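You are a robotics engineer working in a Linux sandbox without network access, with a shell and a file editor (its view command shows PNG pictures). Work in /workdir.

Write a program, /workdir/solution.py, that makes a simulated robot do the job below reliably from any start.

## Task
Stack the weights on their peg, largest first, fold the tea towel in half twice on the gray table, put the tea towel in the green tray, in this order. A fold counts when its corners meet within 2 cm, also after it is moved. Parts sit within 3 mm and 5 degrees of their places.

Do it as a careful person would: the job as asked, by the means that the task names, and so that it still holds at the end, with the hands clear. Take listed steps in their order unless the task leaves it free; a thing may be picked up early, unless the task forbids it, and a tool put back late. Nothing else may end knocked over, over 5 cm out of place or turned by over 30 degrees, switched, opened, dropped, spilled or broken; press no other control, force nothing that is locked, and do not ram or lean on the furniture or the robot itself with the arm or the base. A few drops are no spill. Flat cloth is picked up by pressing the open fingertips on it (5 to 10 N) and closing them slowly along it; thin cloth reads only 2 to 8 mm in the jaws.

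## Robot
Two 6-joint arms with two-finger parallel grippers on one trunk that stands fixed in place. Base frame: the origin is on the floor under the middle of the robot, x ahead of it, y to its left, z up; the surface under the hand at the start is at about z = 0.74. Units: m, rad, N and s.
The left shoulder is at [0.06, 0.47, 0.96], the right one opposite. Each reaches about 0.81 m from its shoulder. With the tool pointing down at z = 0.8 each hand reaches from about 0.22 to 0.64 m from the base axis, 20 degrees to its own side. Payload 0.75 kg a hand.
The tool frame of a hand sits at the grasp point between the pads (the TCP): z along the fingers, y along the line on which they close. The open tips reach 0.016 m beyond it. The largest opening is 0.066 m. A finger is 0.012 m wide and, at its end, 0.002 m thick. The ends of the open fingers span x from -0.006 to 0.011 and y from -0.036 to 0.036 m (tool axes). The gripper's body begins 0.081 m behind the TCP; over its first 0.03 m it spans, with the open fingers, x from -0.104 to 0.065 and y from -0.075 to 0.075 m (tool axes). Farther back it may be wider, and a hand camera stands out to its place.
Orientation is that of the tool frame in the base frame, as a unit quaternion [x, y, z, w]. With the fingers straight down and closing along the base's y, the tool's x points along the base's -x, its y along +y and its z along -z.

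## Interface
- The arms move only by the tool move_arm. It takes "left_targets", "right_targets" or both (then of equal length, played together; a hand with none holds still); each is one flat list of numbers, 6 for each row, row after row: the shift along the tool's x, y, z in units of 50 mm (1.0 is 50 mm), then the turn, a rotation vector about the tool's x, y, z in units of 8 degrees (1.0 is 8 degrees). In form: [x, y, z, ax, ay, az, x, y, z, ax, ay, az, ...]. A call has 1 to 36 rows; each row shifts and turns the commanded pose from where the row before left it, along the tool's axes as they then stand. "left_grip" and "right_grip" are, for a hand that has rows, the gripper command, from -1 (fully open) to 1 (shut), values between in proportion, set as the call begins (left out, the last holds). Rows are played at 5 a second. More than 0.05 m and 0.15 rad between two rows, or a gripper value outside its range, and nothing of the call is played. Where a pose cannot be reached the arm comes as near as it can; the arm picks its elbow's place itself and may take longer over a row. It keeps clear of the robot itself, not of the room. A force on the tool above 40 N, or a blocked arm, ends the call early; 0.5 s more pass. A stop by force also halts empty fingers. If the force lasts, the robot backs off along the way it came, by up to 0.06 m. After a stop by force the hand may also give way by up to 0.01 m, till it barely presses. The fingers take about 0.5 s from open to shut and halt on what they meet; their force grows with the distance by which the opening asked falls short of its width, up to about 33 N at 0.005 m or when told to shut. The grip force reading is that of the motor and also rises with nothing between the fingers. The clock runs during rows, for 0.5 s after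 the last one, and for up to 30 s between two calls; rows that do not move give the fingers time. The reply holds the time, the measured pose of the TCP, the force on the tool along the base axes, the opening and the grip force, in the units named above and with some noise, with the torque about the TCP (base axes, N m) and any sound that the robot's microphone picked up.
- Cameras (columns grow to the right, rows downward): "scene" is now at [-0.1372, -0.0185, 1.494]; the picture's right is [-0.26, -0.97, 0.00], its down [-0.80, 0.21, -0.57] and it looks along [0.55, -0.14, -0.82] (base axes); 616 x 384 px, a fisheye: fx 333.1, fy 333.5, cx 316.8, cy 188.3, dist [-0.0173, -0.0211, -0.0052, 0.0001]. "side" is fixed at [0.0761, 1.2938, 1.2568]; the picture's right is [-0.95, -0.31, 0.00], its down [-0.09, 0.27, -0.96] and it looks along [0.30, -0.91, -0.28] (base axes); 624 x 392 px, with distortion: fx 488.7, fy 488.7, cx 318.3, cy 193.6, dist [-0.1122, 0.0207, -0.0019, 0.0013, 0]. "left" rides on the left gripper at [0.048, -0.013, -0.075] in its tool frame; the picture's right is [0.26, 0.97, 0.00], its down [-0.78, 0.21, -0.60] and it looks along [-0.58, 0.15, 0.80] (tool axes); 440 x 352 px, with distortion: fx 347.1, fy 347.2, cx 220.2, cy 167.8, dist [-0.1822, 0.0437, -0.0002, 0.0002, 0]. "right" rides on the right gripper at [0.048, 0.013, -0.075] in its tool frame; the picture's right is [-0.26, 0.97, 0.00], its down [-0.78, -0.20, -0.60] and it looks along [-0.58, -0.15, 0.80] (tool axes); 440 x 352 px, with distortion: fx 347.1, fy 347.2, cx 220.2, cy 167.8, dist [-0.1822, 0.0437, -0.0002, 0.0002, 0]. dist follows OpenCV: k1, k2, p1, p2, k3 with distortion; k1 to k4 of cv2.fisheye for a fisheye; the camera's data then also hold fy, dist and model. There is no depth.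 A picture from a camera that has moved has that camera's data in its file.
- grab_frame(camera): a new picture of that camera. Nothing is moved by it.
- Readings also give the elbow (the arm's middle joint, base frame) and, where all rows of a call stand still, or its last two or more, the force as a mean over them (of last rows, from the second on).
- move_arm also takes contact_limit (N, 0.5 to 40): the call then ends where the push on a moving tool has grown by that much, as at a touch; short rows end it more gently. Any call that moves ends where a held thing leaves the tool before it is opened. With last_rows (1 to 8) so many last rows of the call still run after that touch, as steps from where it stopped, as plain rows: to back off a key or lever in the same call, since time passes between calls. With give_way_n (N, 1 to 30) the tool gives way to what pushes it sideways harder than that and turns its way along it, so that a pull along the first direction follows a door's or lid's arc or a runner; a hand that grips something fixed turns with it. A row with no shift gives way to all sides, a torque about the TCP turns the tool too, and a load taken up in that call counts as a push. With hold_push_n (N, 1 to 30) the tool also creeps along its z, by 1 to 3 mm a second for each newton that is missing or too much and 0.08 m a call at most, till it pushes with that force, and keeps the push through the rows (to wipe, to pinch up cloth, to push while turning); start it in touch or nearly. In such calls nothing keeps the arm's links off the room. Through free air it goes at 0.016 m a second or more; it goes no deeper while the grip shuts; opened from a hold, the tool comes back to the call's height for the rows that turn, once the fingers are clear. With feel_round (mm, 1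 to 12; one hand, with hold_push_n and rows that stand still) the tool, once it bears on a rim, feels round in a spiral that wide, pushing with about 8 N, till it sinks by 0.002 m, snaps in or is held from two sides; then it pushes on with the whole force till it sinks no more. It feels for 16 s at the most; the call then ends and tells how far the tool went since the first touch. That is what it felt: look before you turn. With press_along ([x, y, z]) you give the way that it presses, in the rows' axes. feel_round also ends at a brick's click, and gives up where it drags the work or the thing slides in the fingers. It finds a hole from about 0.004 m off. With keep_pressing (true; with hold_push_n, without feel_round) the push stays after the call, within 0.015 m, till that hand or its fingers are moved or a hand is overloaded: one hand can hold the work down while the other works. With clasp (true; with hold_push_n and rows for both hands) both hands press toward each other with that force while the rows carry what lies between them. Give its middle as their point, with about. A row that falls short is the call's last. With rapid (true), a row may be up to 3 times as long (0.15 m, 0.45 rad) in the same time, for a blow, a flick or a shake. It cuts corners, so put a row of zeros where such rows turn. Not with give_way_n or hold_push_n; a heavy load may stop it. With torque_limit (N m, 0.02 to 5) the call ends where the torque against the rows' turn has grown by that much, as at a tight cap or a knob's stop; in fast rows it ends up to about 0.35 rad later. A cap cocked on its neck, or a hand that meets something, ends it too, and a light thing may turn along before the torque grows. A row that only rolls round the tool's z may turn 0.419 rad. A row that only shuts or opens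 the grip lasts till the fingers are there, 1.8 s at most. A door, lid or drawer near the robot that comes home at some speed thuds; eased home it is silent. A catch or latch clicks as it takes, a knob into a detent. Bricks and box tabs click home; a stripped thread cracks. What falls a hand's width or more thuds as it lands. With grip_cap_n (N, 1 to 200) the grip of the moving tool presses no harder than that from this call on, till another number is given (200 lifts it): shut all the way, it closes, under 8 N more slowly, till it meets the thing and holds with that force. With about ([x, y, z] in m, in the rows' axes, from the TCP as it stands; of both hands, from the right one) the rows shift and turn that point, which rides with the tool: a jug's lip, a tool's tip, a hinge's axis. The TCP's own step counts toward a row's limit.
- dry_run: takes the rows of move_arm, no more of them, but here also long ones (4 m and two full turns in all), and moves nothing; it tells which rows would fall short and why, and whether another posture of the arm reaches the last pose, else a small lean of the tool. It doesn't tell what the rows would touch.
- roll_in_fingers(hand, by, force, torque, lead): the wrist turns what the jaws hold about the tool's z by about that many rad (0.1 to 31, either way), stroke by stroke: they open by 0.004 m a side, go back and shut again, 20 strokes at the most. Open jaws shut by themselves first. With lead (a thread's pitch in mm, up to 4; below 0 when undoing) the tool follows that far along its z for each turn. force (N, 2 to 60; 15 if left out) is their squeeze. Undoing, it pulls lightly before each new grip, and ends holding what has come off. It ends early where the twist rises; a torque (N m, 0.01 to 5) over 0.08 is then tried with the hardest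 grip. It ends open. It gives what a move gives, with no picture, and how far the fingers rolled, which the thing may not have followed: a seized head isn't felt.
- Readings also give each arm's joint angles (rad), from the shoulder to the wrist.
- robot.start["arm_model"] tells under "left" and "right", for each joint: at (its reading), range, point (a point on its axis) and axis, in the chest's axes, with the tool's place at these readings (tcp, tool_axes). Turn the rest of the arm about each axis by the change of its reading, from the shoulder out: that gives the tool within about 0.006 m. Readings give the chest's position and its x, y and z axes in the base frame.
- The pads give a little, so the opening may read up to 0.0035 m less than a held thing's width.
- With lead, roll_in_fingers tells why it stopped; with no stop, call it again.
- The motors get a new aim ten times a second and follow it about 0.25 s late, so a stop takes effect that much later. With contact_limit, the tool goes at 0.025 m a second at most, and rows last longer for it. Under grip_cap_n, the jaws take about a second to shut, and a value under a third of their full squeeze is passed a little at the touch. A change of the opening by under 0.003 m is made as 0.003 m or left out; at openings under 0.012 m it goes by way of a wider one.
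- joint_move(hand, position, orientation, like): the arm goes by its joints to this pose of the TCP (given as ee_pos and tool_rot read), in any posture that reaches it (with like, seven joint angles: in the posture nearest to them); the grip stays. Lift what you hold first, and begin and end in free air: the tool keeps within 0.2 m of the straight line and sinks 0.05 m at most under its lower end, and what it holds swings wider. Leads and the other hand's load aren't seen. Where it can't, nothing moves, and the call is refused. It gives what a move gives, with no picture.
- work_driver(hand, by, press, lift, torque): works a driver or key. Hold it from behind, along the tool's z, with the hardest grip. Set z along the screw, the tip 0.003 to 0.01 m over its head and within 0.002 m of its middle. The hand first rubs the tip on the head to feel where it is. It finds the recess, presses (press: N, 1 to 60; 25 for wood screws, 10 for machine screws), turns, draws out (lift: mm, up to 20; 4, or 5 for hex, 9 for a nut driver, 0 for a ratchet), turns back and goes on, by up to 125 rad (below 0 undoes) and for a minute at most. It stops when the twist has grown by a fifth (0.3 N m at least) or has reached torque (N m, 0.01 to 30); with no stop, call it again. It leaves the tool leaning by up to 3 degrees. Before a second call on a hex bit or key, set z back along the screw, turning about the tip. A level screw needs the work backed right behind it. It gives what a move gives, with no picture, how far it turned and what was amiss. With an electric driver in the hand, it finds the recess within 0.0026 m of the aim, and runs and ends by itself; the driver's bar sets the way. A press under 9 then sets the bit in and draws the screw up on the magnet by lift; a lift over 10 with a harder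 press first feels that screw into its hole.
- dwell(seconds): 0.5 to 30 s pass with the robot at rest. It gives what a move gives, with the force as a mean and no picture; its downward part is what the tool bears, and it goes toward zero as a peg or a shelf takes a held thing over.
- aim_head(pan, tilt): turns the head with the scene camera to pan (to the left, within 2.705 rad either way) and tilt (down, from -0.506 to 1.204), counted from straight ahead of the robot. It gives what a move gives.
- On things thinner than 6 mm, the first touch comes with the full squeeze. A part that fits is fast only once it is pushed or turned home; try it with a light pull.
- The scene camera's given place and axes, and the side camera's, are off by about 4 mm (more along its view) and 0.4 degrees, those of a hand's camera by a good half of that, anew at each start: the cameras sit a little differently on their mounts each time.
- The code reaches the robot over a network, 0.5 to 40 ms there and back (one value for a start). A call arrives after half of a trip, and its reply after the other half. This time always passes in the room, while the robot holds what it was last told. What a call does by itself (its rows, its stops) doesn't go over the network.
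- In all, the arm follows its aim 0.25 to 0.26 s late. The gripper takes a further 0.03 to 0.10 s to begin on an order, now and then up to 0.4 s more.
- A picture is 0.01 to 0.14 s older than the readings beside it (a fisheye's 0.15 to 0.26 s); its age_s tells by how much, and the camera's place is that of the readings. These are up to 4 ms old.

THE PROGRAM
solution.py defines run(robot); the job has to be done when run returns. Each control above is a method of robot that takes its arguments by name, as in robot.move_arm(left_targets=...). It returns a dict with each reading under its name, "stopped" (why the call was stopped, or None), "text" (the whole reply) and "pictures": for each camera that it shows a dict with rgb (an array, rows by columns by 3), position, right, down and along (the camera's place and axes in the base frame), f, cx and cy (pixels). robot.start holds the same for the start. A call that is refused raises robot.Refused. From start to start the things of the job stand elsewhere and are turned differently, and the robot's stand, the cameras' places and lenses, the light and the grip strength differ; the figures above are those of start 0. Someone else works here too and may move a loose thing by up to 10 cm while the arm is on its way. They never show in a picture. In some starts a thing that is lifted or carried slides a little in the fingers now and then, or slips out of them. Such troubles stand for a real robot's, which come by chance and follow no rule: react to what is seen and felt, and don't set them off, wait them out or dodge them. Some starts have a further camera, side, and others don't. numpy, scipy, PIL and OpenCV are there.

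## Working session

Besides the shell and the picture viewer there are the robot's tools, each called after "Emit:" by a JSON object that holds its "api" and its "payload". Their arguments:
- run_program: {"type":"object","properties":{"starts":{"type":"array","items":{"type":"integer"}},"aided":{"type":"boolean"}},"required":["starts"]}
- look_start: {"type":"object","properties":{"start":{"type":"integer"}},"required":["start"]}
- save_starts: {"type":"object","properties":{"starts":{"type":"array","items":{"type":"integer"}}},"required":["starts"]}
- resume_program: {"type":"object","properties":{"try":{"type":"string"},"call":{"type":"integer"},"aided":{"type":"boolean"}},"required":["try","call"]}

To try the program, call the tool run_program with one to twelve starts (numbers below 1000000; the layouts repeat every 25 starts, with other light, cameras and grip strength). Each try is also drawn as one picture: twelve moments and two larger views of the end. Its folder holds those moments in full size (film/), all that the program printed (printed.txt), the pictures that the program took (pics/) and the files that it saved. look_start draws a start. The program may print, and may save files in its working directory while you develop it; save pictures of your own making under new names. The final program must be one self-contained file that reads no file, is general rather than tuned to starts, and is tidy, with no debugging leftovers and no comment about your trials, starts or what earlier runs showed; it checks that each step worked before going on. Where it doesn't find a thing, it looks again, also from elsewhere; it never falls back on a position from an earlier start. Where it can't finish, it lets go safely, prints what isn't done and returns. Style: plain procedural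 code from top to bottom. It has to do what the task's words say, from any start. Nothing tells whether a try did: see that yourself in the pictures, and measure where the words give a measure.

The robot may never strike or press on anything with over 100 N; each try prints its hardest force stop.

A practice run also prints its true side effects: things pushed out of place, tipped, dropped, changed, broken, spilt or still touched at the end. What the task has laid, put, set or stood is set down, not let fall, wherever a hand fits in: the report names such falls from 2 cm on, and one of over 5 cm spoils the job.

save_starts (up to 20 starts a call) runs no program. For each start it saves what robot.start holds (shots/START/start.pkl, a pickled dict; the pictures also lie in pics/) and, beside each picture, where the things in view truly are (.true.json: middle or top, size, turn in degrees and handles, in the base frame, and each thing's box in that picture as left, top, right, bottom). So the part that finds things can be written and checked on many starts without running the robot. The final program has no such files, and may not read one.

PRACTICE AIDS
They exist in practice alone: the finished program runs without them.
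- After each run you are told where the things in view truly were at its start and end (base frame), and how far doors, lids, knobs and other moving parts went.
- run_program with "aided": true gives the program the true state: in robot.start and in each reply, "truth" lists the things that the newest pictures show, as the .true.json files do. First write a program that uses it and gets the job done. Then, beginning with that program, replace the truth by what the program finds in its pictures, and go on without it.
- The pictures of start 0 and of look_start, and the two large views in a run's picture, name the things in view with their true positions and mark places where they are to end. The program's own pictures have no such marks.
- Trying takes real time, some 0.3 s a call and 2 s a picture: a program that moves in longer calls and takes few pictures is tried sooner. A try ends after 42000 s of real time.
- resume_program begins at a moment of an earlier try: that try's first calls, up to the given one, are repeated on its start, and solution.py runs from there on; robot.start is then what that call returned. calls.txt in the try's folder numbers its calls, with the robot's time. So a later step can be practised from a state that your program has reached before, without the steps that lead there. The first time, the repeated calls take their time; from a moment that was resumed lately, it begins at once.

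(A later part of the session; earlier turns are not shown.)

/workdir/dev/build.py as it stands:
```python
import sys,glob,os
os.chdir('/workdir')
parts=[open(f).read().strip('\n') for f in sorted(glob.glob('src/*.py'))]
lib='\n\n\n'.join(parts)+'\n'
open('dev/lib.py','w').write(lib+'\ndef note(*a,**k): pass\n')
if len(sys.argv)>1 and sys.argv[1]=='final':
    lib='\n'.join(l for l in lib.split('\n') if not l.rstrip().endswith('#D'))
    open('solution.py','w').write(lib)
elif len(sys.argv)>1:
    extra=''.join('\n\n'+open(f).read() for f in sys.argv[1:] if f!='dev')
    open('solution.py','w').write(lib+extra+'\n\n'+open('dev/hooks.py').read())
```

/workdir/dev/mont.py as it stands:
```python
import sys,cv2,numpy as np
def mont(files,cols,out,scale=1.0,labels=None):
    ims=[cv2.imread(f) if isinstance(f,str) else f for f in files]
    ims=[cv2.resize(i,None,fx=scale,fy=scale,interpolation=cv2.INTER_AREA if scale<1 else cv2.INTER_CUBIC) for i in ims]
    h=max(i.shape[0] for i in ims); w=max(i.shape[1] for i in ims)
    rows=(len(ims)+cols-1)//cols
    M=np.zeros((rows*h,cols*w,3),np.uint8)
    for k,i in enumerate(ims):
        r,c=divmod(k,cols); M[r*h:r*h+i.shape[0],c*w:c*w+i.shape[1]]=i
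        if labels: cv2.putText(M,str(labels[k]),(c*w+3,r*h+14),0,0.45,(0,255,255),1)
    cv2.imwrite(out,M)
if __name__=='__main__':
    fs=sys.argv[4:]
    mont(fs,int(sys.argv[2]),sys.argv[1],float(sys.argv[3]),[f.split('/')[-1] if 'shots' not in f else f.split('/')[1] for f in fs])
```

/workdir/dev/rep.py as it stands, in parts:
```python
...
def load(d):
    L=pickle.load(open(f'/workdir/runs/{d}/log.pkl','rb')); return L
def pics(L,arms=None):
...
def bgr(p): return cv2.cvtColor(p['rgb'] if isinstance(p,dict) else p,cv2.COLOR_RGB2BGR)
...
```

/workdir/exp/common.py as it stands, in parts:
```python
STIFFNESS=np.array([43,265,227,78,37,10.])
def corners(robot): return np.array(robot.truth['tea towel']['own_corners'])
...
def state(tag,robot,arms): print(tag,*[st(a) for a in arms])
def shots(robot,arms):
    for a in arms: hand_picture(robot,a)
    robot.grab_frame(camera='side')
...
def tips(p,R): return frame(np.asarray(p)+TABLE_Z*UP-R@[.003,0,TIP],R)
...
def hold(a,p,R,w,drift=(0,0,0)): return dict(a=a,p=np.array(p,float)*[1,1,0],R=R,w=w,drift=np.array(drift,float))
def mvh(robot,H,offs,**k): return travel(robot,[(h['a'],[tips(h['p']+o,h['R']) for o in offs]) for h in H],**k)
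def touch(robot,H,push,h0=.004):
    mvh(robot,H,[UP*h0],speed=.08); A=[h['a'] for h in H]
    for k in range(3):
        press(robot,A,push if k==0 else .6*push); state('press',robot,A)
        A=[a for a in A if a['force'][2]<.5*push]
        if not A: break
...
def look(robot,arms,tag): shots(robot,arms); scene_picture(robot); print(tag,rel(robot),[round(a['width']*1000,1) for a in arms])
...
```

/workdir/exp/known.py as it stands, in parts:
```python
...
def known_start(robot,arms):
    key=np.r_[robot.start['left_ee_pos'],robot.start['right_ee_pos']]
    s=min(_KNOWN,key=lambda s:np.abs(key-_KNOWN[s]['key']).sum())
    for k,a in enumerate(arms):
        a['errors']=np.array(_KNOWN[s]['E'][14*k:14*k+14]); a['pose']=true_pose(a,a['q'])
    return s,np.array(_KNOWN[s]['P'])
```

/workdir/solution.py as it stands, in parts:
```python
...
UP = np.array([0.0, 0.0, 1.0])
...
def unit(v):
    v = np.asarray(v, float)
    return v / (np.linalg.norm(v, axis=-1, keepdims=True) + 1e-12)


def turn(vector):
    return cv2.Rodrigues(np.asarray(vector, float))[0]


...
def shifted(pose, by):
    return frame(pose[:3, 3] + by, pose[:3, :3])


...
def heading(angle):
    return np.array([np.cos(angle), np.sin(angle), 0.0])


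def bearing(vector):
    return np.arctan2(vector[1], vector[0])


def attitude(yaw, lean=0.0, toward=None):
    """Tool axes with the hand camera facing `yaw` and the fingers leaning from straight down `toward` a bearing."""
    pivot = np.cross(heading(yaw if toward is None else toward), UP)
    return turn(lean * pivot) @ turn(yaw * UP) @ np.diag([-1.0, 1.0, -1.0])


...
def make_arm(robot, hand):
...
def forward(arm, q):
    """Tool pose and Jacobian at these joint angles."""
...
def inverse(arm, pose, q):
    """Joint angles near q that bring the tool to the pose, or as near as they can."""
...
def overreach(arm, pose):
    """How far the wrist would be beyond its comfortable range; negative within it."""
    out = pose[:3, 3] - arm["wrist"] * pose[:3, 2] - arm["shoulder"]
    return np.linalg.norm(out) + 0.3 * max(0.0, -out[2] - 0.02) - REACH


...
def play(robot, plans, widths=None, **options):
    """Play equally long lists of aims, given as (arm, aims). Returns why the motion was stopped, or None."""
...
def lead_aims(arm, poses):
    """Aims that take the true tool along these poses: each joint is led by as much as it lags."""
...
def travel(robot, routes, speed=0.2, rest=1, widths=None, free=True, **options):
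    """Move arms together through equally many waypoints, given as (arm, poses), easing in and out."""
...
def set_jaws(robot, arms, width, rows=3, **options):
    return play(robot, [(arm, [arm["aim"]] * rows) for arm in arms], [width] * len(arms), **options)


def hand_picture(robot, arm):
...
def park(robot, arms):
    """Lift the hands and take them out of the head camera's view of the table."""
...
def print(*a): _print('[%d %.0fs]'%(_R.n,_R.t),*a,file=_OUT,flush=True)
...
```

View /workdir/view/a.png

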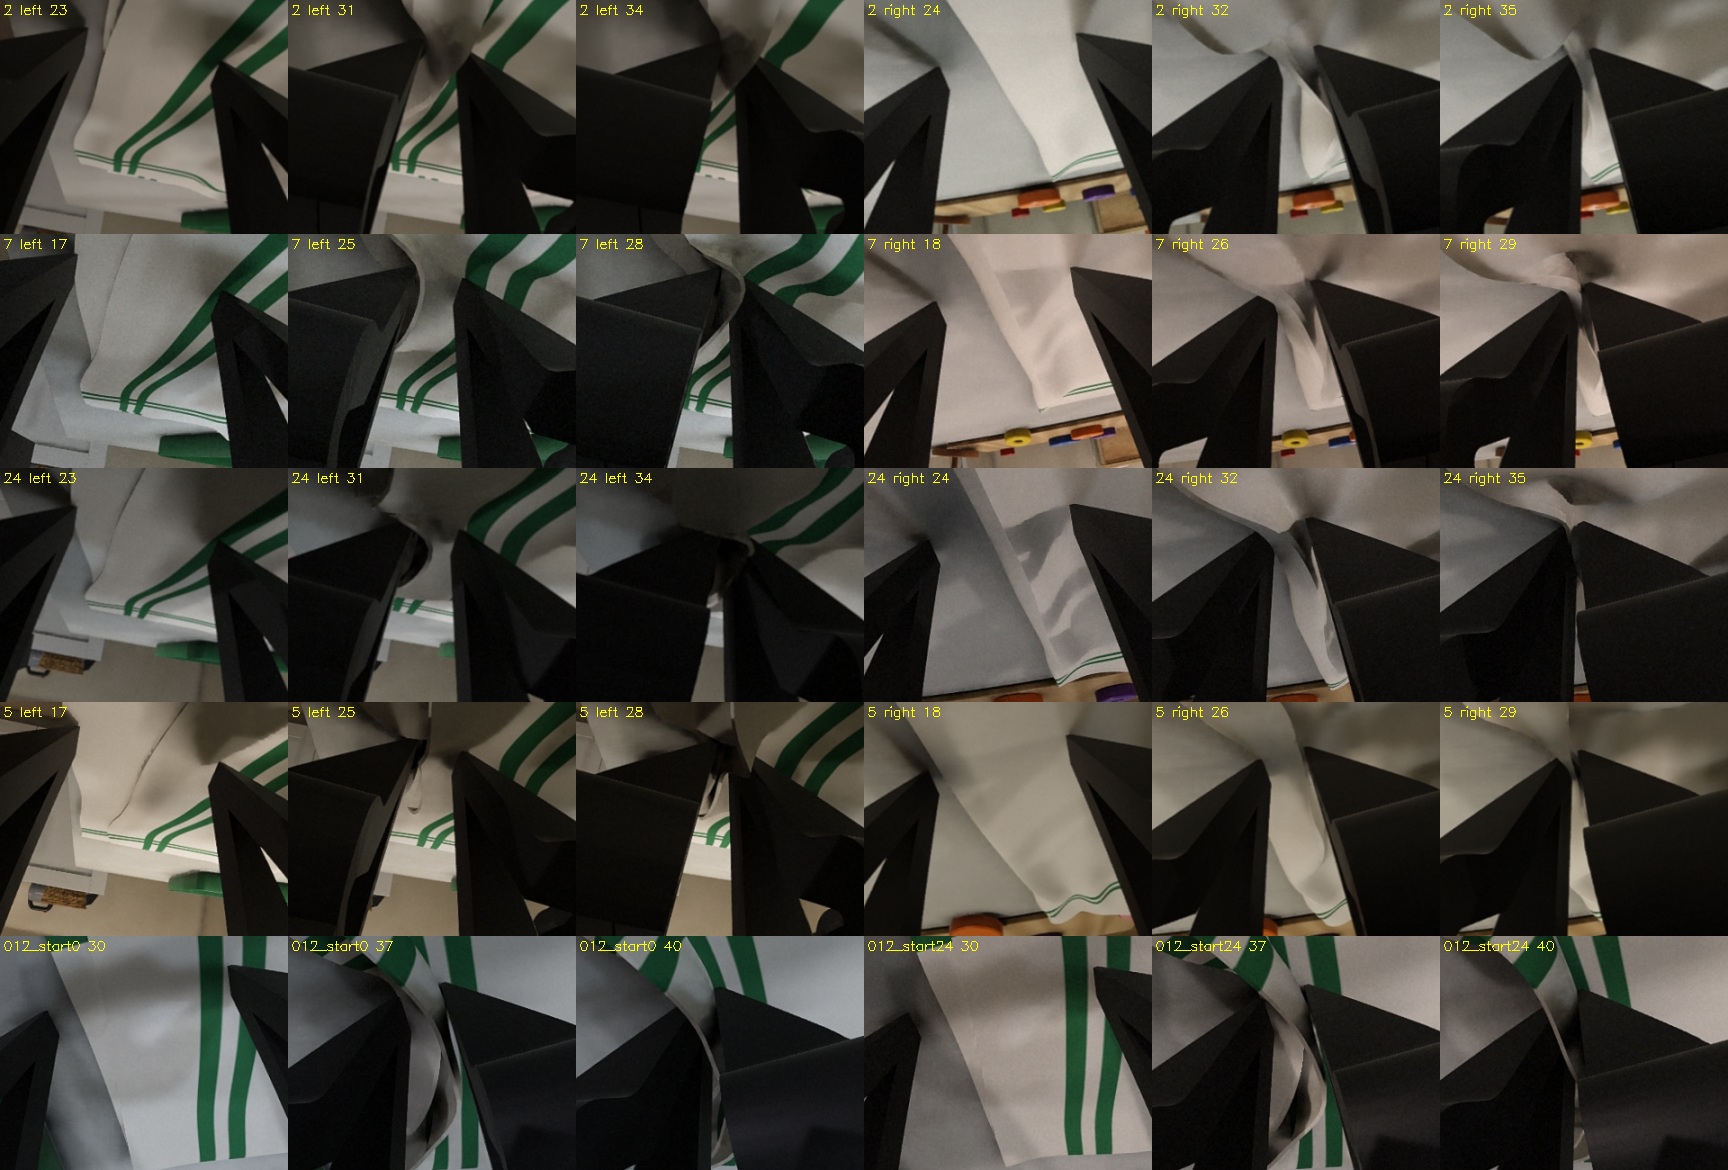

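```bash
cd /workdir && python3 - <<'E'
import pickle,numpy as np
s=pickle.load(open('shots/0/start.pkl','rb'))
print(np.round(s['arm_model']['right']['range'],2).tolist())
E
cat >> exp/common.py <<'E'
def reachable(a,p,R,margin=.006):
    out=bearing(np.asarray(p)-a['shoulder']); piv=np.cross(heading(out),UP)
    for lean in np.arange(0,1.0,.02):
        pose=tips(p,turn(piv*lean)@R)
        if overreach(a,pose)<-margin: break
    return pose
def mvp(robot,H,ways,**k):
    """ways: list of per-hand (point,R)"""
    return travel(robot,[(h['a'],[reachable(h['a'],*w[i]) for w in ways]) for i,h in enumerate(H)],**k)
def scoop(robot,H,step=.008,last=.014):
    n=int((max(h['w'] for h in H)-last)/step)+1; a0=[h['a']['aim'] for h in H]
    for k in range(n+1):
        ws=[h['w']-(h['w']-last)*(k+1)/n if k<n else 0 for h in H]
        if k==n:
            for h in H: hand_picture(robot,h['a'])
        for _ in range(2):
            if not play(robot,[(h['a'],[shifted(p,h['drift']*(h['w']-max(w,.004))/2)]*(1+(k==n))) for h,p,w in zip(H,a0,ws)],ws,grip_cap_n=200): break
    for h in H: h['p']=h['p']+h['drift']*(h['w']-.004)/2
    state('shut ',robot,[h['a'] for h in H])
E
cat > exp/cloth7.py <<'E'
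def run(robot):
    arms=[make_arm(robot,h) for h in('left','right')]
    s,SP=known_start(robot,arms)
    robot.aim_head(pan=0.0,tilt=0.88)
    f,side,mode={0:(.032,.02,'A'),10:(.025,.02,'A'),9:(.02,.014,'A'),2:(.032,.014,'A'),5:(.025,.03,'B'),7:(.032,.02,'B'),24:(.025,.014,'B'),13:(.04,.02,'A')}[s]
    Z=np.array([1,1,0.]); C=corners(robot)*Z; cy=C[:,1].mean(); m=1 if cy>-.03 else -1; th=m*.65
    d=unit(C[2]+C[3]-C[0]-C[1]); e=unit(C[0]-C[1]); d=np.cross(e,UP); w=f+.012
    H=[hold(a,C[i]-sd*e*side+d*(f-w/2),attitude(bearing(-sd*e)),w,d) for i,(a,sd) in enumerate(zip(arms,(1,-1)))]
    mvh(robot,H,[UP*.08],widths=[w,w]); touch(robot,H,11); scoop(robot,H); look(robot,arms,'shut')
    if min(a['width'] for a in arms)<.0006: return
    def lay(H,ends,half,low,tag):
        def way(back,h):
            T,d,Rs=ends()
            return [(t-d*(f+back)+UP*h,R) for t,R in zip(T,Rs)]
        top=half-f
        mvp(robot,H,[way(top,top+.005),way(top*.6,top*.6+.022),way(.03,.05)],speed=.1); look(robot,arms,'near')
        mvp(robot,H,[way(.008,.022),way(0,low)],speed=.06); state('down',robot,arms); ws=[way(-f-.014,low),way(-f-.02,.05)]; look(robot,arms,'down')
        set_jaws(robot,arms,.02,rows=1); mvp(robot,H,ws,speed=.06); look(robot,arms,tag)
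    c=np.array([.495,cy,0]); Rz=turn(-th*UP)
    if mode=='A':
        x=min(.575,C[2,0])-.158-.035
        mvp(robot,H,[[(h['p']+UP*.03,h['R']) for h in H],[(np.array([x,h['p'][1],.135]),h['R']) for h in H]],speed=.1)
    else:
        g=[h['p']-(H[0]['p']+H[1]['p'])/2 for h in H]; X=Rz@[1,0,0]
        def at(o,z): return [(c+X*o+Rz@gi+UP*z,Rz@h['R']) for gi,h in zip(g,H)]
        mvp(robot,H,[[(h['p']+UP*.03,h['R']) for h in H],[(h['p']+[.05,0,.3],h['R']) for h in H],at(.06,.3)],speed=.12); look(robot,arms,'hang')
        mvp(robot,H,[at(.05,.27),at(-.11,.135)],speed=.1)
    look(robot,arms,'up')
    def ends1():
        C=corners(robot)*Z; e=unit(C[3]-C[2])
        return [C[3]-e*(side-.004),C[2]+e*(side+.004)],np.cross(e,UP),[attitude(bearing(-e)),attitude(bearing(e))]
    lay(H,ends1,.158,.008,'fold1')
    C=corners(robot)*Z; a=unit(C[3]-C[2]); b=np.cross(a,UP); mid=(C[3]+C[2])/2-b*.078
    if mode=='A':
        H=[hold(arm,mid+sd*a*.12,attitude(bearing(-sd*a),.3),.066) for arm,sd in zip(arms,(1,-1))]
        mvh(robot,H,[UP*.04],widths=[.066]*2); touch(robot,H,6)
        off=[h['a']['aim']@np.linalg.inv(tips(h['p'],h['R'])) for h in H]; plans=[]
        for h in H:
            rows=[]
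            for k in range(1,17):
                Q=turn(UP*(np.pi/2-th-bearing(a))*k/16); rows.append(tips(mid+(c-mid)*k/16+Q@(h['p']-mid)+UP*.004,Q@h['R']))
            out=[]
            for aim in lead_aims(h['a'],rows):
                q=inverse(h['a'],aim,h['a']['q']); out.append(forward(h['a'],q+forward(h['a'],q)[1][:3].T@(-7*UP)/STIFFNESS)[0])
            plans.append((h['a'],out))
        for k in range(0,16,4): play(robot,[(arm,p[k:k+4]) for arm,p in plans]); state('drag',robot,arms)
        travel(robot,[(arm,[shifted(arm['pose'],UP*.05)]) for arm in arms]); look(robot,arms,'turned')
    C=corners(robot)*Z; a=unit(C[3]-C[2]); b=np.cross(a,UP); a=a*m
    own,tgt=([1,2],[0,3]) if m>0 else ([0,3],[1,2]); N,F=arms[::m]
    f=.032; side=.02; E=C[own].mean(0); spread=abs((C[own[0]]-C[own[1]])@a); w=f+.012+spread/2
    H=[hold(N,E-b*(.153-side)+a*(f-w/2),attitude(bearing(b),.6),w,a),hold(F,E-b*side+a*(f-w/2),attitude(bearing(b),-.05),w,a)]
    mvp(robot,H,[[(np.array([.33,m*.1,.1]),H[0]['R']),(H[1]['p']+b*.03+UP*.08,H[1]['R'])],[(h['p']+UP*.04,h['R']) for h in H]],widths=[w,w])
    print('over',[overreach(h['a'],tips(h['p'],h['R'])) for h in H])
    touch(robot,H,11); shots(robot,arms); scoop(robot,H); look(robot,arms,'shut')
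    if min(a_['width'] for a_ in arms)<.0006: return
    mvp(robot,H,[[(h['p']+UP*z+a*o,h['R']) for h in H] for z,o in((.03,0),(.12,0),(.21,0))],speed=.1); look(robot,arms,'up')
    def ends2():
        T=(corners(robot)*Z)[tgt].mean(0)
        return [T-b*(.153-side),T-b*side],a,[h['R'] for h in H]
    lay(H,ends2,.221,.011,'fold2')
    C=corners(robot); print('SPREAD',np.round(1000*np.c_[(C-C.mean(0))@a,(C-C.mean(0))@b]).tolist())
    park(robot,arms); look(robot,arms,'parked')
E
python3 dev/build.py exp/known.py exp/common.py exp/cloth7.py && python3 -c "import ast;ast.parse(open('solution.py').read())"
```

```text
[[-3.05, 3.05], [-1.82, 1.22], [0.0, 0.0], [0.03, 3.11], [-3.05, 3.05], [-1.83, 2.2], [-3.05, 3.05]]
```

Emit:
{"api": "run_program", "payload": {"starts": [0,10,9,13,2,7,24,5], "aided": true}}

```text
start 0: the program ran to its end; ended at 15 s after 15 calls; force stops 0; side effects: tea towel is still touched; picture: runs/014_start0/film.png
truly, at the start (base frame, m): peg stand middle [0.592, 0.283, 0.795], turned -162.0 degrees; blue pattern weight middle [0.38, 0.424, 0.756], turned 70.0 degrees; orange pattern weight middle [0.428, 0.293, 0.756], turned 91.0 degrees; purple pattern weight middle [0.285, 0.287, 0.754], turned -162.0 degrees; yellow pattern weight middle [0.531, 0.411, 0.756], turned -64.0 degrees; red pattern weight middle [0.619, 0.416, 0.747], turned -62.0 degrees; tea towel middle [0.482, -0.017, 0.741], its own corners [[0.321, 0.213, 0.741], [0.322, -0.23, 0.741], [0.637, -0.24, 0.742], [0.637, 0.203, 0.741]], 100% lying open; gray table top [0.632, -0.18, 0.74], turned 90.0 degrees; linen tray top [0.487, -0.432, 0.744], turned -101.0 degrees; weights board middle [0.442, 0.338, 0.744], turned 91.0 degrees
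truly, at the end (base frame, m): peg stand middle [0.592, 0.283, 0.795], turned -162.0 degrees; blue pattern weight middle [0.38, 0.424, 0.756], turned 70.0 degrees; orange pattern weight middle [0.428, 0.293, 0.756], turned 91.0 degrees; purple pattern weight middle [0.285, 0.287, 0.754], turned -162.0 degrees; yellow pattern weight middle [0.531, 0.411, 0.756], turned -64.0 degrees; red pattern weight middle [0.619, 0.416, 0.747], turned -62.0 degrees; tea towel middle [0.474, -0.019, 0.741], its own corners [[0.333, 0.21, 0.74], [0.342, -0.214, 0.756], [0.626, -0.243, 0.742], [0.627, 0.2, 0.741]], 99% lying open; gray table top [0.632, -0.18, 0.74], turned 90.0 degrees; linen tray top [0.487, -0.432, 0.744], turned -101.0 degrees; weights board middle [0.442, 0.338, 0.744], turned 91.0 degrees; green tray middle [0.487, -0.432, 0.755], turned -101.0 degrees; foam pad middle [0.627, 0.175, 0.433], turned -90.0 degrees; foam pad middle [0.627, 0.09, 0.433], turned -90.0 degrees

start 10: the program ran to its end; ended at 52 s after 65 calls; force stops 0; side effects: tea towel is still touched; picture: runs/014_start10/film.png
truly, at the start (base frame, m): peg stand middle [0.617, 0.24, 0.792], turned -57.0 degrees; blue pattern weight middle [0.453, 0.34, 0.756], turned 21.0 degrees; orange pattern weight middle [0.442, 0.24, 0.754], turned 91.0 degrees; purple pattern weight middle [0.294, 0.302, 0.754], turned 67.0 degrees; yellow pattern weight middle [0.615, 0.379, 0.752], turned -8.0 degrees; red pattern weight middle [0.538, 0.448, 0.753], turned -175.0 degrees; tea towel middle [0.471, -0.003, 0.741], its own corners [[0.309, 0.227, 0.741], [0.311, -0.217, 0.741], [0.627, -0.226, 0.742], [0.625, 0.217, 0.741]], 100% lying open; gray table top [0.632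, -0.18, 0.74], turned 90.0 degrees; linen tray top [0.613, -0.431, 0.744], turned -102.0 degrees
truly, at the end (base frame, m): peg stand middle [0.618, 0.241, 0.792], turned -49.0 degrees; blue pattern weight middle [0.453, 0.34, 0.756], turned 21.0 degrees; orange pattern weight middle [0.442, 0.24, 0.754], turned 91.0 degrees; purple pattern weight middle [0.294, 0.302, 0.754], turned 67.0 degrees; yellow pattern weight middle [0.615, 0.379, 0.752], turned -8.0 degrees; red pattern weight middle [0.538, 0.448, 0.753], turned -175.0 degrees; tea towel middle [0.506, -0.008, 0.745], its own corners [[0.629, 0.162, 0.761], [0.47, -0.192, 0.763], [0.481, -0.201, 0.74], [0.662, 0.154, 0.741]], 47% lying open; gray table top [0.632, -0.18, 0.74], turned 90.0 degrees; linen tray top [0.613, -0.431, 0.744], turned -102.0 degrees; green tray middle [0.613, -0.431, 0.755], turned -102.0 degrees

start 9: the program ran to its end; ended at 14 s after 15 calls; force stops 0; side effects: tea towel is still touched; picture: runs/014_start9/film.png
truly, at the start (base frame, m): peg stand middle [0.317, 0.406, 0.795], turned -172.0 degrees; blue pattern weight middle [0.456, 0.31, 0.756], turned -177.0 degrees; orange pattern weight middle [0.614, 0.393, 0.753], turned 12.0 degrees; purple pattern weight middle [0.338, 0.278, 0.756], turned -174.0 degrees; yellow pattern weight middle [0.613, 0.316, 0.753], turned -90.0 degrees; red pattern weight middle [0.427, 0.252, 0.756], turned -97.0 degrees; tea towel middle [0.479, -0.013, 0.741], its own corners [[0.314, 0.214, 0.741], [0.323, -0.229, 0.741], [0.638, -0.233, 0.742], [0.63, 0.209, 0.741]], 100% lying open; gray table top [0.632, -0.18, 0.74], turned 90.0 degrees; linen tray top [0.591, -0.407, 0.744], turned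 -66.0 degrees; weights board middle [0.452, 0.345, 0.744], turned 90.0 degrees
truly, at the end (base frame, m): peg stand middle [0.317, 0.406, 0.795], turned -172.0 degrees; blue pattern weight middle [0.456, 0.31, 0.756], turned -177.0 degrees; orange pattern weight middle [0.614, 0.393, 0.753], turned 12.0 degrees; purple pattern weight middle [0.338, 0.278, 0.756], turned -174.0 degrees; yellow pattern weight middle [0.613, 0.316, 0.753], turned -90.0 degrees; red pattern weight middle [0.427, 0.252, 0.756], turned -97.0 degrees; tea towel middle [0.47, -0.011, 0.741], its own corners [[0.309, 0.214, 0.741], [0.33, -0.227, 0.741], [0.627, -0.232, 0.742], [0.618, 0.211, 0.741]], 100% lying open; gray table top [0.632, -0.18, 0.74], turned 90.0 degrees; linen tray top [0.591, -0.407, 0.744], turned -66.0 degrees; weights board middle [0.452, 0.345, 0.744], turned 90.0 degrees; green tray middle [0.591, -0.407, 0.755], turned -66.0 degrees

start 13: the program ran to its end; ended at 75 s after 92 calls; force stops 0; side effects: none; picture: runs/014_start13/film.png
truly, at the start (base frame, m): peg stand middle [0.38, 0.297, 0.795], turned -177.0 degrees; blue pattern weight middle [0.484, 0.282, 0.756], turned -167.0 degrees; orange pattern weight middle [0.391, 0.135, 0.755], turned 71.0 degrees; purple pattern weight middle [0.299, 0.328, 0.756], turned 85.0 degrees; yellow pattern weight middle [0.292, 0.262, 0.756], turned -17.0 degrees; red pattern weight middle [0.565, 0.159, 0.754], turned -138.0 degrees; tea towel middle [0.421, -0.103, 0.741], its own corners [[0.259, 0.127, 0.741], [0.262, -0.316, 0.741], [0.577, -0.326, 0.742], [0.575, 0.118, 0.741]], 100% lying open; gray table top [0.582, -0.28, 0.74], turned 90.0 degrees; linen tray top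 [0.484, -0.544, 0.744], turned -67.0 degrees; weights board middle [0.413, 0.234, 0.744], turned 87.0 degrees
truly, at the end (base frame, m): peg stand middle [0.38, 0.297, 0.795], turned -177.0 degrees; blue pattern weight middle [0.484, 0.282, 0.756], turned -167.0 degrees; orange pattern weight middle [0.394, 0.145, 0.756], turned 33.0 degrees; purple pattern weight middle [0.299, 0.328, 0.756], turned 85.0 degrees; yellow pattern weight middle [0.292, 0.263, 0.756], turned -17.0 degrees; red pattern weight middle [0.565, 0.16, 0.754], turned -138.0 degrees; tea towel middle [0.484, -0.091, 0.747], its own corners [[0.548, -0.063, 0.746], [0.618, -0.109, 0.757], [0.637, -0.115, 0.742], [0.367, -0.105, 0.741]], 30% lying open; gray table top [0.582, -0.28, 0.74], turned 90.0 degrees; linen tray top [0.484, -0.544, 0.744], turned -67.0 degrees; green tray middle [0.484, -0.544, 0.755], turned -67.0 degrees

start 2: the program ran to its end; ended at 15 s after 15 calls; force stops 0; side effects: tea towel is still touched; picture: runs/014_start2/film.png
truly, at the start (base frame, m): peg stand middle [0.672, 0.369, 0.793], turned 82.0 degrees; blue pattern weight middle [0.34, 0.391, 0.753], turned 134.0 degrees; orange pattern weight middle [0.497, 0.255, 0.756], turned -150.0 degrees; purple pattern weight middle [0.423, 0.314, 0.756], turned -87.0 degrees; yellow pattern weight middle [0.49, 0.383, 0.756], turned 88.0 degrees; red pattern weight middle [0.546, 0.4, 0.756], turned 56.0 degrees; tea towel middle [0.557, -0.019, 0.741], its own corners [[0.396, 0.211, 0.741], [0.397, -0.232, 0.741], [0.712, -0.242, 0.742], [0.712, 0.201, 0.741]], 100% lying open; gray table top [0.682, -0.18, 0.74], turned 90.0 degrees; linen tray top [0.644, -0.425,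 0.744], turned -99.0 degrees; weights board middle [0.503, 0.338, 0.744], turned 88.0 degrees
truly, at the end (base frame, m): peg stand middle [0.672, 0.369, 0.793], turned 82.0 degrees; blue pattern weight middle [0.34, 0.391, 0.753], turned 134.0 degrees; orange pattern weight middle [0.497, 0.255, 0.756], turned -150.0 degrees; purple pattern weight middle [0.423, 0.314, 0.756], turned -87.0 degrees; yellow pattern weight middle [0.49, 0.383, 0.756], turned 88.0 degrees; red pattern weight middle [0.546, 0.4, 0.756], turned 56.0 degrees; tea towel middle [0.548, -0.02, 0.741], its own corners [[0.418, 0.207, 0.74], [0.408, -0.214, 0.741], [0.701, -0.244, 0.742], [0.701, 0.2, 0.741]], 99% lying open; gray table top [0.682, -0.18, 0.74], turned 90.0 degrees; linen tray top [0.644, -0.425, 0.744], turned -99.0 degrees; weights board middle [0.503, 0.338, 0.744], turned 88.0 degrees; green tray middle [0.644, -0.425, 0.755], turned -99.0 degrees

start 7: the program ran to its end; ended at 16 s after 16 calls; force stops 0; side effects: tea towel is still touched; picture: runs/014_start7/film.png
truly, at the start (base frame, m): peg stand middle [0.614, 0.397, 0.793], turned 98.0 degrees; blue pattern weight middle [0.425, 0.473, 0.756], turned -80.0 degrees; orange pattern weight middle [0.384, 0.398, 0.756], turned 10.0 degrees; purple pattern weight middle [0.352, 0.486, 0.756], turned -63.0 degrees; yellow pattern weight middle [0.485, 0.329, 0.752], turned 12.0 degrees; red pattern weight middle [0.546, 0.526, 0.756], turned 92.0 degrees; tea towel middle [0.471, 0.097, 0.741], its own corners [[0.309, 0.327, 0.741], [0.311, -0.116, 0.741], [0.627, -0.126, 0.742], [0.625, 0.318, 0.741]], 100% lying open; gray table top [0.632, -0.08, 0.74], turned 90.0 degrees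; linen tray top [0.494, -0.308, 0.744], turned -109.0 degrees; weights board middle [0.446, 0.438, 0.744], turned 92.0 degrees
truly, at the end (base frame, m): peg stand middle [0.614, 0.397, 0.793], turned 99.0 degrees; blue pattern weight middle [0.425, 0.473, 0.756], turned -80.0 degrees; orange pattern weight middle [0.384, 0.398, 0.756], turned 10.0 degrees; purple pattern weight middle [0.352, 0.486, 0.756], turned -63.0 degrees; yellow pattern weight middle [0.485, 0.329, 0.752], turned 10.0 degrees; red pattern weight middle [0.546, 0.526, 0.756], turned 92.0 degrees; tea towel middle [0.46, 0.096, 0.742], its own corners [[0.304, 0.324, 0.741], [0.329, -0.111, 0.741], [0.607, -0.13, 0.742], [0.616, 0.314, 0.741]], 99% lying open; gray table top [0.632, -0.08, 0.74], turned 90.0 degrees; linen tray top [0.494, -0.308, 0.744], turned -109.0 degrees; weights board middle [0.446, 0.438, 0.744], turned 92.0 degrees; green tray middle [0.494, -0.308, 0.755], turned -109.0 degrees

start 24: the program ran to its end; ended at 15 s after 16 calls; force stops 0; side effects: tea towel is still touched; picture: runs/014_start24/film.png
truly, at the start (base frame, m): peg stand middle [0.591, 0.307, 0.795], turned 87.0 degrees; blue pattern weight middle [0.301, 0.292, 0.756], turned 16.0 degrees; orange pattern weight middle [0.465, 0.177, 0.756], turned 170.0 degrees; purple pattern weight middle [0.366, 0.218, 0.756], turned 107.0 degrees; yellow pattern weight middle [0.292, 0.181, 0.755], turned -12.0 degrees; red pattern weight middle [0.578, 0.192, 0.756], turned 101.0 degrees; tea towel middle [0.466, -0.12, 0.741], its own corners [[0.305, 0.11, 0.741], [0.306, -0.333, 0.741], [0.622, -0.343, 0.742], [0.62, 0.1, 0.741]], 100% lying open; gray table top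 [0.632, -0.28, 0.74], turned 90.0 degrees; linen tray top [0.553, -0.553, 0.744], turned -90.0 degrees; weights board middle [0.447, 0.244, 0.744], turned 89.0 degrees
truly, at the end (base frame, m): peg stand middle [0.591, 0.307, 0.795], turned 87.0 degrees; blue pattern weight middle [0.301, 0.292, 0.756], turned 16.0 degrees; orange pattern weight middle [0.465, 0.177, 0.756], turned 170.0 degrees; purple pattern weight middle [0.366, 0.218, 0.756], turned 107.0 degrees; yellow pattern weight middle [0.292, 0.181, 0.755], turned -12.0 degrees; red pattern weight middle [0.578, 0.192, 0.756], turned 101.0 degrees; tea towel middle [0.458, -0.121, 0.741], its own corners [[0.32, 0.106, 0.74], [0.307, -0.334, 0.741], [0.613, -0.342, 0.742], [0.607, 0.1, 0.741]], 100% lying open; gray table top [0.632, -0.28, 0.74], turned 90.0 degrees; linen tray top [0.553, -0.553, 0.744], turned -90.0 degrees; weights board middle [0.447, 0.244, 0.744], turned 89.0 degrees; green tray middle [0.553, -0.553, 0.755], turned -90.0 degrees

start 5: the program ran to its end; ended at 14 s after 14 calls; force stops 0; side effects: tea towel is still touched; picture: runs/014_start5/film.png
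truly, at the start (base frame, m): peg stand middle [0.636, 0.272, 0.795], turned -80.0 degrees; blue pattern weight middle [0.335, 0.278, 0.753], turned -98.0 degrees; orange pattern weight middle [0.522, 0.19, 0.754], turned 65.0 degrees; purple pattern weight middle [0.47, 0.297, 0.756], turned 167.0 degrees; yellow pattern weight middle [0.568, 0.359, 0.756], turned -22.0 degrees; red pattern weight middle [0.376, 0.19, 0.752], turned -35.0 degrees; tea towel middle [0.521, -0.053, 0.741], its own corners [[0.359, 0.177, 0.741], [0.361, -0.267, 0.741], [0.677, -0.276, 0.742], [0.675, 0.167, 0.741]], 100% lying open; gray table top [0.682, -0.23, 0.74], turned 90.0 degrees; linen tray top [0.599, -0.489, 0.744], turned -84.0 degrees
truly, at the end (base frame, m): peg stand middle [0.636, 0.272, 0.795], turned -80.0 degrees; blue pattern weight middle [0.335, 0.278, 0.753], turned -98.0 degrees; orange pattern weight middle [0.522, 0.19, 0.754], turned 65.0 degrees; purple pattern weight middle [0.47, 0.297, 0.756], turned 167.0 degrees; yellow pattern weight middle [0.568, 0.359, 0.756], turned -22.0 degrees; red pattern weight middle [0.376, 0.19, 0.752], turned -35.0 degrees; tea towel middle [0.513, -0.056, 0.741], its own corners [[0.363, 0.175, 0.741], [0.36, -0.256, 0.754], [0.664, -0.281, 0.742], [0.668, 0.162, 0.741]], 100% lying open; gray table top [0.682, -0.23, 0.74], turned 90.0 degrees; linen tray top [0.599, -0.489, 0.744], turned -84.0 degrees; weights board middle [0.502, 0.295, 0.744], turned 90.0 degrees; green tray middle [0.599, -0.489, 0.755], turned -84.0 degrees
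```

```bash
cd /workdir && for s in 0 9 2 7 24 5 10 13; do echo == $s; grep -v "real" runs/014_start$s/out.txt | sed 's/, / /g; s/  */ /g' | cut -c1-170 | (if [ $s = 10 -o $s = 13 ]; then cat; else head -2; fi); done; cd dev; python3 - <<'E'
from rep import *
ims=[];lb=[]
for s in(0,9,2,7,24,5,10,13):
    arms,P=pics(load(f'014_start{s}'))
    for p in P[:2]: ims.append(bgr(p)[40:300,60:380]); lb.append(f"{s} {p['hand']} {p['call']}")
mont(ims,6,'../view/a.png',0.85,lb)
E
```

```text
== 0
[4 8s] press l [330.3 190.3 2.4] t0.0,-0.0 w44.0 F[ 1.7 -1.2 14.3] | r [ 331.9 -208.5 2.8] t-0.1,0.1 w44.0 F[1.9 1.5 9.3] |
[11 15s] shut l [343.4 191.5 2.5] t-0.8,0.4 w0.0 F[-6.4 1.9 16. ] | r [ 344.9 -208.4 2.9] t0.5,0.5 w1.1 F[-5.7 -1.3 13.5] |
== 9
[4 8s] press l [314. 200.5 -1.4] t-0.5,0.7 w32.2 F[ 4. -2.9 11.2] | r [ 328.3 -211.4 5.9] t-0.3,-0.5 w31.8 F[-0.8 -0.2 14.1] |
[7 12s] [call 7 stopped: stopped in row 1 (left hand): the held thing left the tool; the commanded pose is now the measured one]
== 2
[4 8s] press l [404.1 195.2 0.9] t-0.2,0.4 w44.2 F[-0.1 -0.5 10.7] | r [ 404.1 -216.9 -0.4] t0.5,0.1 w44.2 F[-0.1 0.4 7.6] |
[11 15s] shut l [417.9 194.2 0.7] t-0.8,0.8 w0.0 F[-6.2 1.4 15.3] | r [ 418.1 -217.9 -0.3] t1.3,0.4 w1.9 F[-4.4 -1.4 8.9] |
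== 7
[4 9s] press l [315.4 305.1 -0. ] t-0.6,0.4 w44.0 F[ 1.2 -2.2 5.5] | r [321.3 -94.1 1.5] t0.1,-0.1 w44.0 F[ 2. 1.9 15.5] |
[8 14s] [call 8 stopped: stopped in row 1 (right hand): the held thing left the tool; the commanded pose is now the measured one]
== 24
[4 8s] press l [310. 94.2 1.4] t0.0,0.4 w37.0 F[ 1.9 -3.1 13.6] | r [ 310.2 -317. 0.8] t0.3,0.1 w37.0 F[2.3 0.9 4. ] |
[5 10s] press r [ 310. -317.2 0.5] t0.5,0.1 w37.2 F[ 2.2 0.9 12.3] |
== 5
[4 9s] press l [366.1 147.1 2. ] t0.4,0.3 w36.5 F[-2.2 0.4 20.9] | r [ 366.5 -232.5 2.4] t0.0,-0.0 w37.0 F[ 0.8 -0.2 14.6] |
[10 14s] shut l [376.2 146.4 1.9] t-0.1,0.6 w0.0 F[-5.8 2.1 17.5] | r [ 375.4 -232.2 2.5] t0.4,0.2 w1.8 F[-6.8 -1.4 15. ] |
== 10
[4 8s] press l [313.6 208. 0.2] t-0.0,0.8 w37.3 F[ 0.8 -0.9 11.8] | r [ 316.4 -195.7 2.2] t-0.1,0.1 w37.3 F[ 1.3 1.5 12.4] |
[10 14s] shut l [322.7 208.8 0. ] t-0.9,0.9 w1.4 F[-5.6 2.2 15.4] | r [ 325.2 -196.6 2. ] t1.0,0.5 w1.6 F[-5.5 -1.7 14.8] |
[14 14s] shut ([[-282 8 -1] [-284 25 14]] [[331 224 0] [331 -202 16] [615 -227 2] [613 216 1]] 0.756 1.0) [1.4 1.6]
[19 16s] up ([[-224 -11 115] [-227 26 147]] [[389 205 116] [388 -201 149] [615 -227 2] [613 216 1]] 0.889 0.83) [1.3 1.6]
[24 20s] near ([[-40 -15 42] [-50 23 62]] [[573 201 43] [565 -204 63] [615 -227 1] [613 216 1]] 0.812 0.52) [1.3 1.6]
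[25 22s] down l [588.2 198.2 10. ] t4.0,-2.3 w1.3 F[ 1.9 -0.7 1.9] | r [ 587.7 -198.1 6.5] t-3.9,-2.0 w1.6 F[-6.2 -3.5 1.4] |
[29 22s] down ([[-3 -17 2] [-21 23 17]] [[610 199 3] [594 -204 19] [615 -227 2] [613 216 1]] 0.77 0.52) [1.3 1.6]
[35 25s] fold1 ([[-27 -15 12] [-2 17 3]] [[586 201 13] [612 -210 5] [614 -227 2] [613 216 1]] 0.771 0.52) [20.2 19.6]
[38 30s] press l [534.2 116.7 2.9] t-0.1,-16.9 w66.1 F[ 1.1 -0.5 5.9] | r [ 534.5 -126.2 5.3] t-0.3,-17.3 w65.5 F[-0.2 0. 8.1] |
[39 31s] drag l [542.1 114.8 2.7] t-0.1,-16.9 w65.9 F[-8.1 3.8 5.9] | r [ 506.2 -126.6 5.1] t-0.0,-16.4 w65.5 F[7. 5. 3.3] |
[40 33s] drag l [556.3 112.9 12.2] t0.6,-16.6 w66.1 F[-12.8 7.1 2.9] | r [ 477.3 -121. 5. ] t0.1,-16.6 w65.7 F[6.3 4.3 3.8] |
[41 34s] drag l [556.6 113. 152.7] t5.2,-16.7 w66.1 F[-21.9 13.5 5.5] | r [ 449.1 -112.6 4.7] t-0.2,-16.7 w65.7 F[3.4 1.1 3.2] |
[42 35s] [call 42 stopped: stopped in row 1 (left hand): the arm was blocked; the commanded pose is now the measured one]
[42 35s] drag l [551.9 115.7 138.3] t2.8,-16.8 w66.1 F[ 0.3 -0.2 -1.3] | r [ 448.9 -112.5 4.9] t-0.2,-16.7 w65.5 F[-1.2 -0.7 2.3] |
[47 36s] turned ([[-30 -2 12] [4 16 3]] [[628 167 13] [482 -219 5] [478 -235 2] [658 169 1]] 0.771 0.52) [66.1 65.5]
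[48 41s] over [np.float64(0.04162291924114536) np.float64(-0.09840888191578845)]
[50 44s] press l [ 348.3 -133.5 6.2] t0.1,-32.7 w52.4 F[ 0.6 -3.5 12.6] | r [ 467.7 -215.1 2.8] t0.5,2.9 w51.7 F[ 4.2 -0.3 12.6] |
[61 52s] shut l [ 353.2 -114.6 5.6] t0.8,-32.5 w0.0 F[ -0.1 -10.4 12.5] | r [ 471.9 -196.5 3.2] t-0.4,3.3 w4.9 F[-5.1 -5. 16.1] |
[65 52s] shut ([[-33 8 20] [-11 9 23]] [[629 162 21] [470 -192 23] [481 -201 0] [662 154 1]] 0.78 0.47) [0.0 4.9]
== 13
[4 8s] press l [273.3 104.5 2.7] t0.2,-0.2 w52.0 F[ 0.2 -3. 13.2] | r [ 272.5 -294. 2.3] t0.2,0.1 w52.0 F[1.7 2.7 5.5] |
[12 16s] shut l [289.8 105.9 2.8] t-0.7,0.3 w2.6 F[-5.1 1.7 13.3] | r [ 291.1 -294.9 2. ] t0.8,0.3 w5.5 F[-3.6 0.5 7.9] |
[16 16s] shut ([[-276 5 0] [-277 16 -1]] [[286 123 1] [290 -309 1] [567 -325 2] [562 118 1]] 0.757 0.98) [2.6 5.5]
[21 19s] up ([[-180 2 133] [-184 18 133]] [[378 122 134] [384 -305 135] [568 -323 2] [558 120 1]] 0.891 0.66) [2.6 2.3]
[26 22s] near ([[-68 -2 48] [-73 17 45]] [[486 116 49] [499 -307 47] [572 -324 2] [554 118 1]] 0.804 0.53) [2.6 2.3]
[27 24s] down l [512.9 97.6 8.4] t2.6,-2.4 w2.6 F[-0.8 0.9 1.9] | r [ 532.5 -298. 12.2] t-0.2,-0.0 w2.3 F[-3.1 -0.3 3.3] |
[31 24s] down ([[-35 -1 3] [-39 16 7]] [[510 115 4] [533 -309 10] [572 -325 3] [545 116 1]] 0.765 0.52) [2.6 2.3]
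[37 32s] fold1 ([[-2 -1 11] [-11 18 16]] [[564 108 12] [564 -306 18] [575 -324 2] [566 109 1]] 0.758 0.52) [19.5 20.3]
[40 36s] press l [489.7 14. 4.9] t-0.1,-17.2 w66.0 F[ 0.2 1.1 11.7] | r [ 493.9 -230.9 4.5] t-0.1,-17.2 w65.5 F[ 0.5 -0.8 9.4] |
[41 38s] drag l [472.8 18.3 5.1] t-0.0,-16.6 w66.0 F[ 5.2 -3.1 5.1] | r [ 513.9 -226.2 4.6] t0.1,-17.0 w65.3 F[-5.5 -2.6 7.6] |
[42 39s] drag l [455.6 16. 5.1] t-0.0,-16.8 w66.0 F[ 5.6 -4.4 5.7] | r [ 534.8 -220. 4.5] t-0.1,-17.1 w65.3 F[-1.8 0.4 9.3] |
[43 41s] drag l [437.7 11.7 4.7] t-0.0,-16.5 w66.0 F[ 6.3 -4.3 5.3] | r [ 552.5 -208.7 4.6] t-0.2,-17.0 w65.5 F[-6. -3.3 8.3] |
[44 42s] drag l [422.5 4.9 4.8] t-0.0,-16.3 w66.0 F[ 5.7 -3.3 5.1] | r [ 569.1 -196.8 4.7] t-0.3,-17.1 w65.5 F[-8.3 -2.7 8. ] |
[49 44s] turned ([[-3 -2 11] [-18 10 16]] [[423 125 12] [671 -218 18] [689 -228 2] [426 127 1]] 0.758 0.53) [66.0 65.5]
[50 48s] over [np.float64(-0.10860205204685974) np.float64(-0.0748667241637132)]
[52 51s] press r [318.9 36.1 2.9] t-0.2,-32.5 w44.2 F[-0.6 3. 11. ] | l [422.3 102.9 20.6] t-2.2,2.5 w43.9 F[ 0.5 0.2 25.6] |
[62 57s] shut r [328.4 24.1 3.1] t0.3,-32.8 w1.8 F[ 0.3 6.7 12.6] | l [424.3 93.7 4.1] t0.5,3.2 w2.1 F[-6.9 5. 15.6] |
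[66 57s] shut ([[5 -17 2] [-18 9 16]] [[429 111 3] [664 -214 18] [682 -223 2] [424 128 1]] 0.758 0.52) [2.1 1.8]
[71 60s] up ([[139 125 136] [-20 7 16]] [[440 104 196] [615 -140 18] [635 -147 2] [301 -21 60]] 0.952 0.38) [2.1 1.6]
[76 65s] near ([[211 7 43] [-20 6 16]] [[576 -84 46] [615 -141 18] [635 -147 2] [365 -91 3]] 0.802 0.3) [2.1 1.6]
[77 67s] down l [545.2 -80.3 9.6] t-47.9,-2.7 w2.1 F[ 1.4 -1.4 12.3] | r [ 492.3 -195.8 12.4] t-0.5,-32.3 w1.8 F[-0.8 3.4 2.2] |
[81 67s] down ([[196 24 15] [-18 9 14]] [[564 -77 16] [617 -138 16] [635 -147 2] [368 -101 1]] 0.771 0.3) [2.1 1.8]
[82 69s] [call 82 left hand out of reach approached as far as the arm can: row 1 (row 1: joint 2 at its end (1 is at the shoulder); short by 0.0 m and 0.052 rad)]
[83 69s] [call 83 left hand out of reach approached as far as the arm can: row 1 (row 1: joint 2 at its end (1 is at the shoulder); short by 0.027 m and 0.017 rad)]
[87 69s] fold2 ([[181 27 13] [-19 8 15]] [[550 -79 14] [616 -139 17] [635 -147 2] [369 -106 1]] 0.771 0.3) [20.0 19.8]
[87 69s] SPREAD [[-27.0 29.0] [61.0 46.0] [79.0 57.0] [-113.0 -132.0]]
[92 75s] parked ([[181 42 5] [-19 6 15]] [[548 -63 6] [618 -109 17] [637 -115 2] [367 -105 1]] 0.771 0.3) [66.0 65.5]
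```

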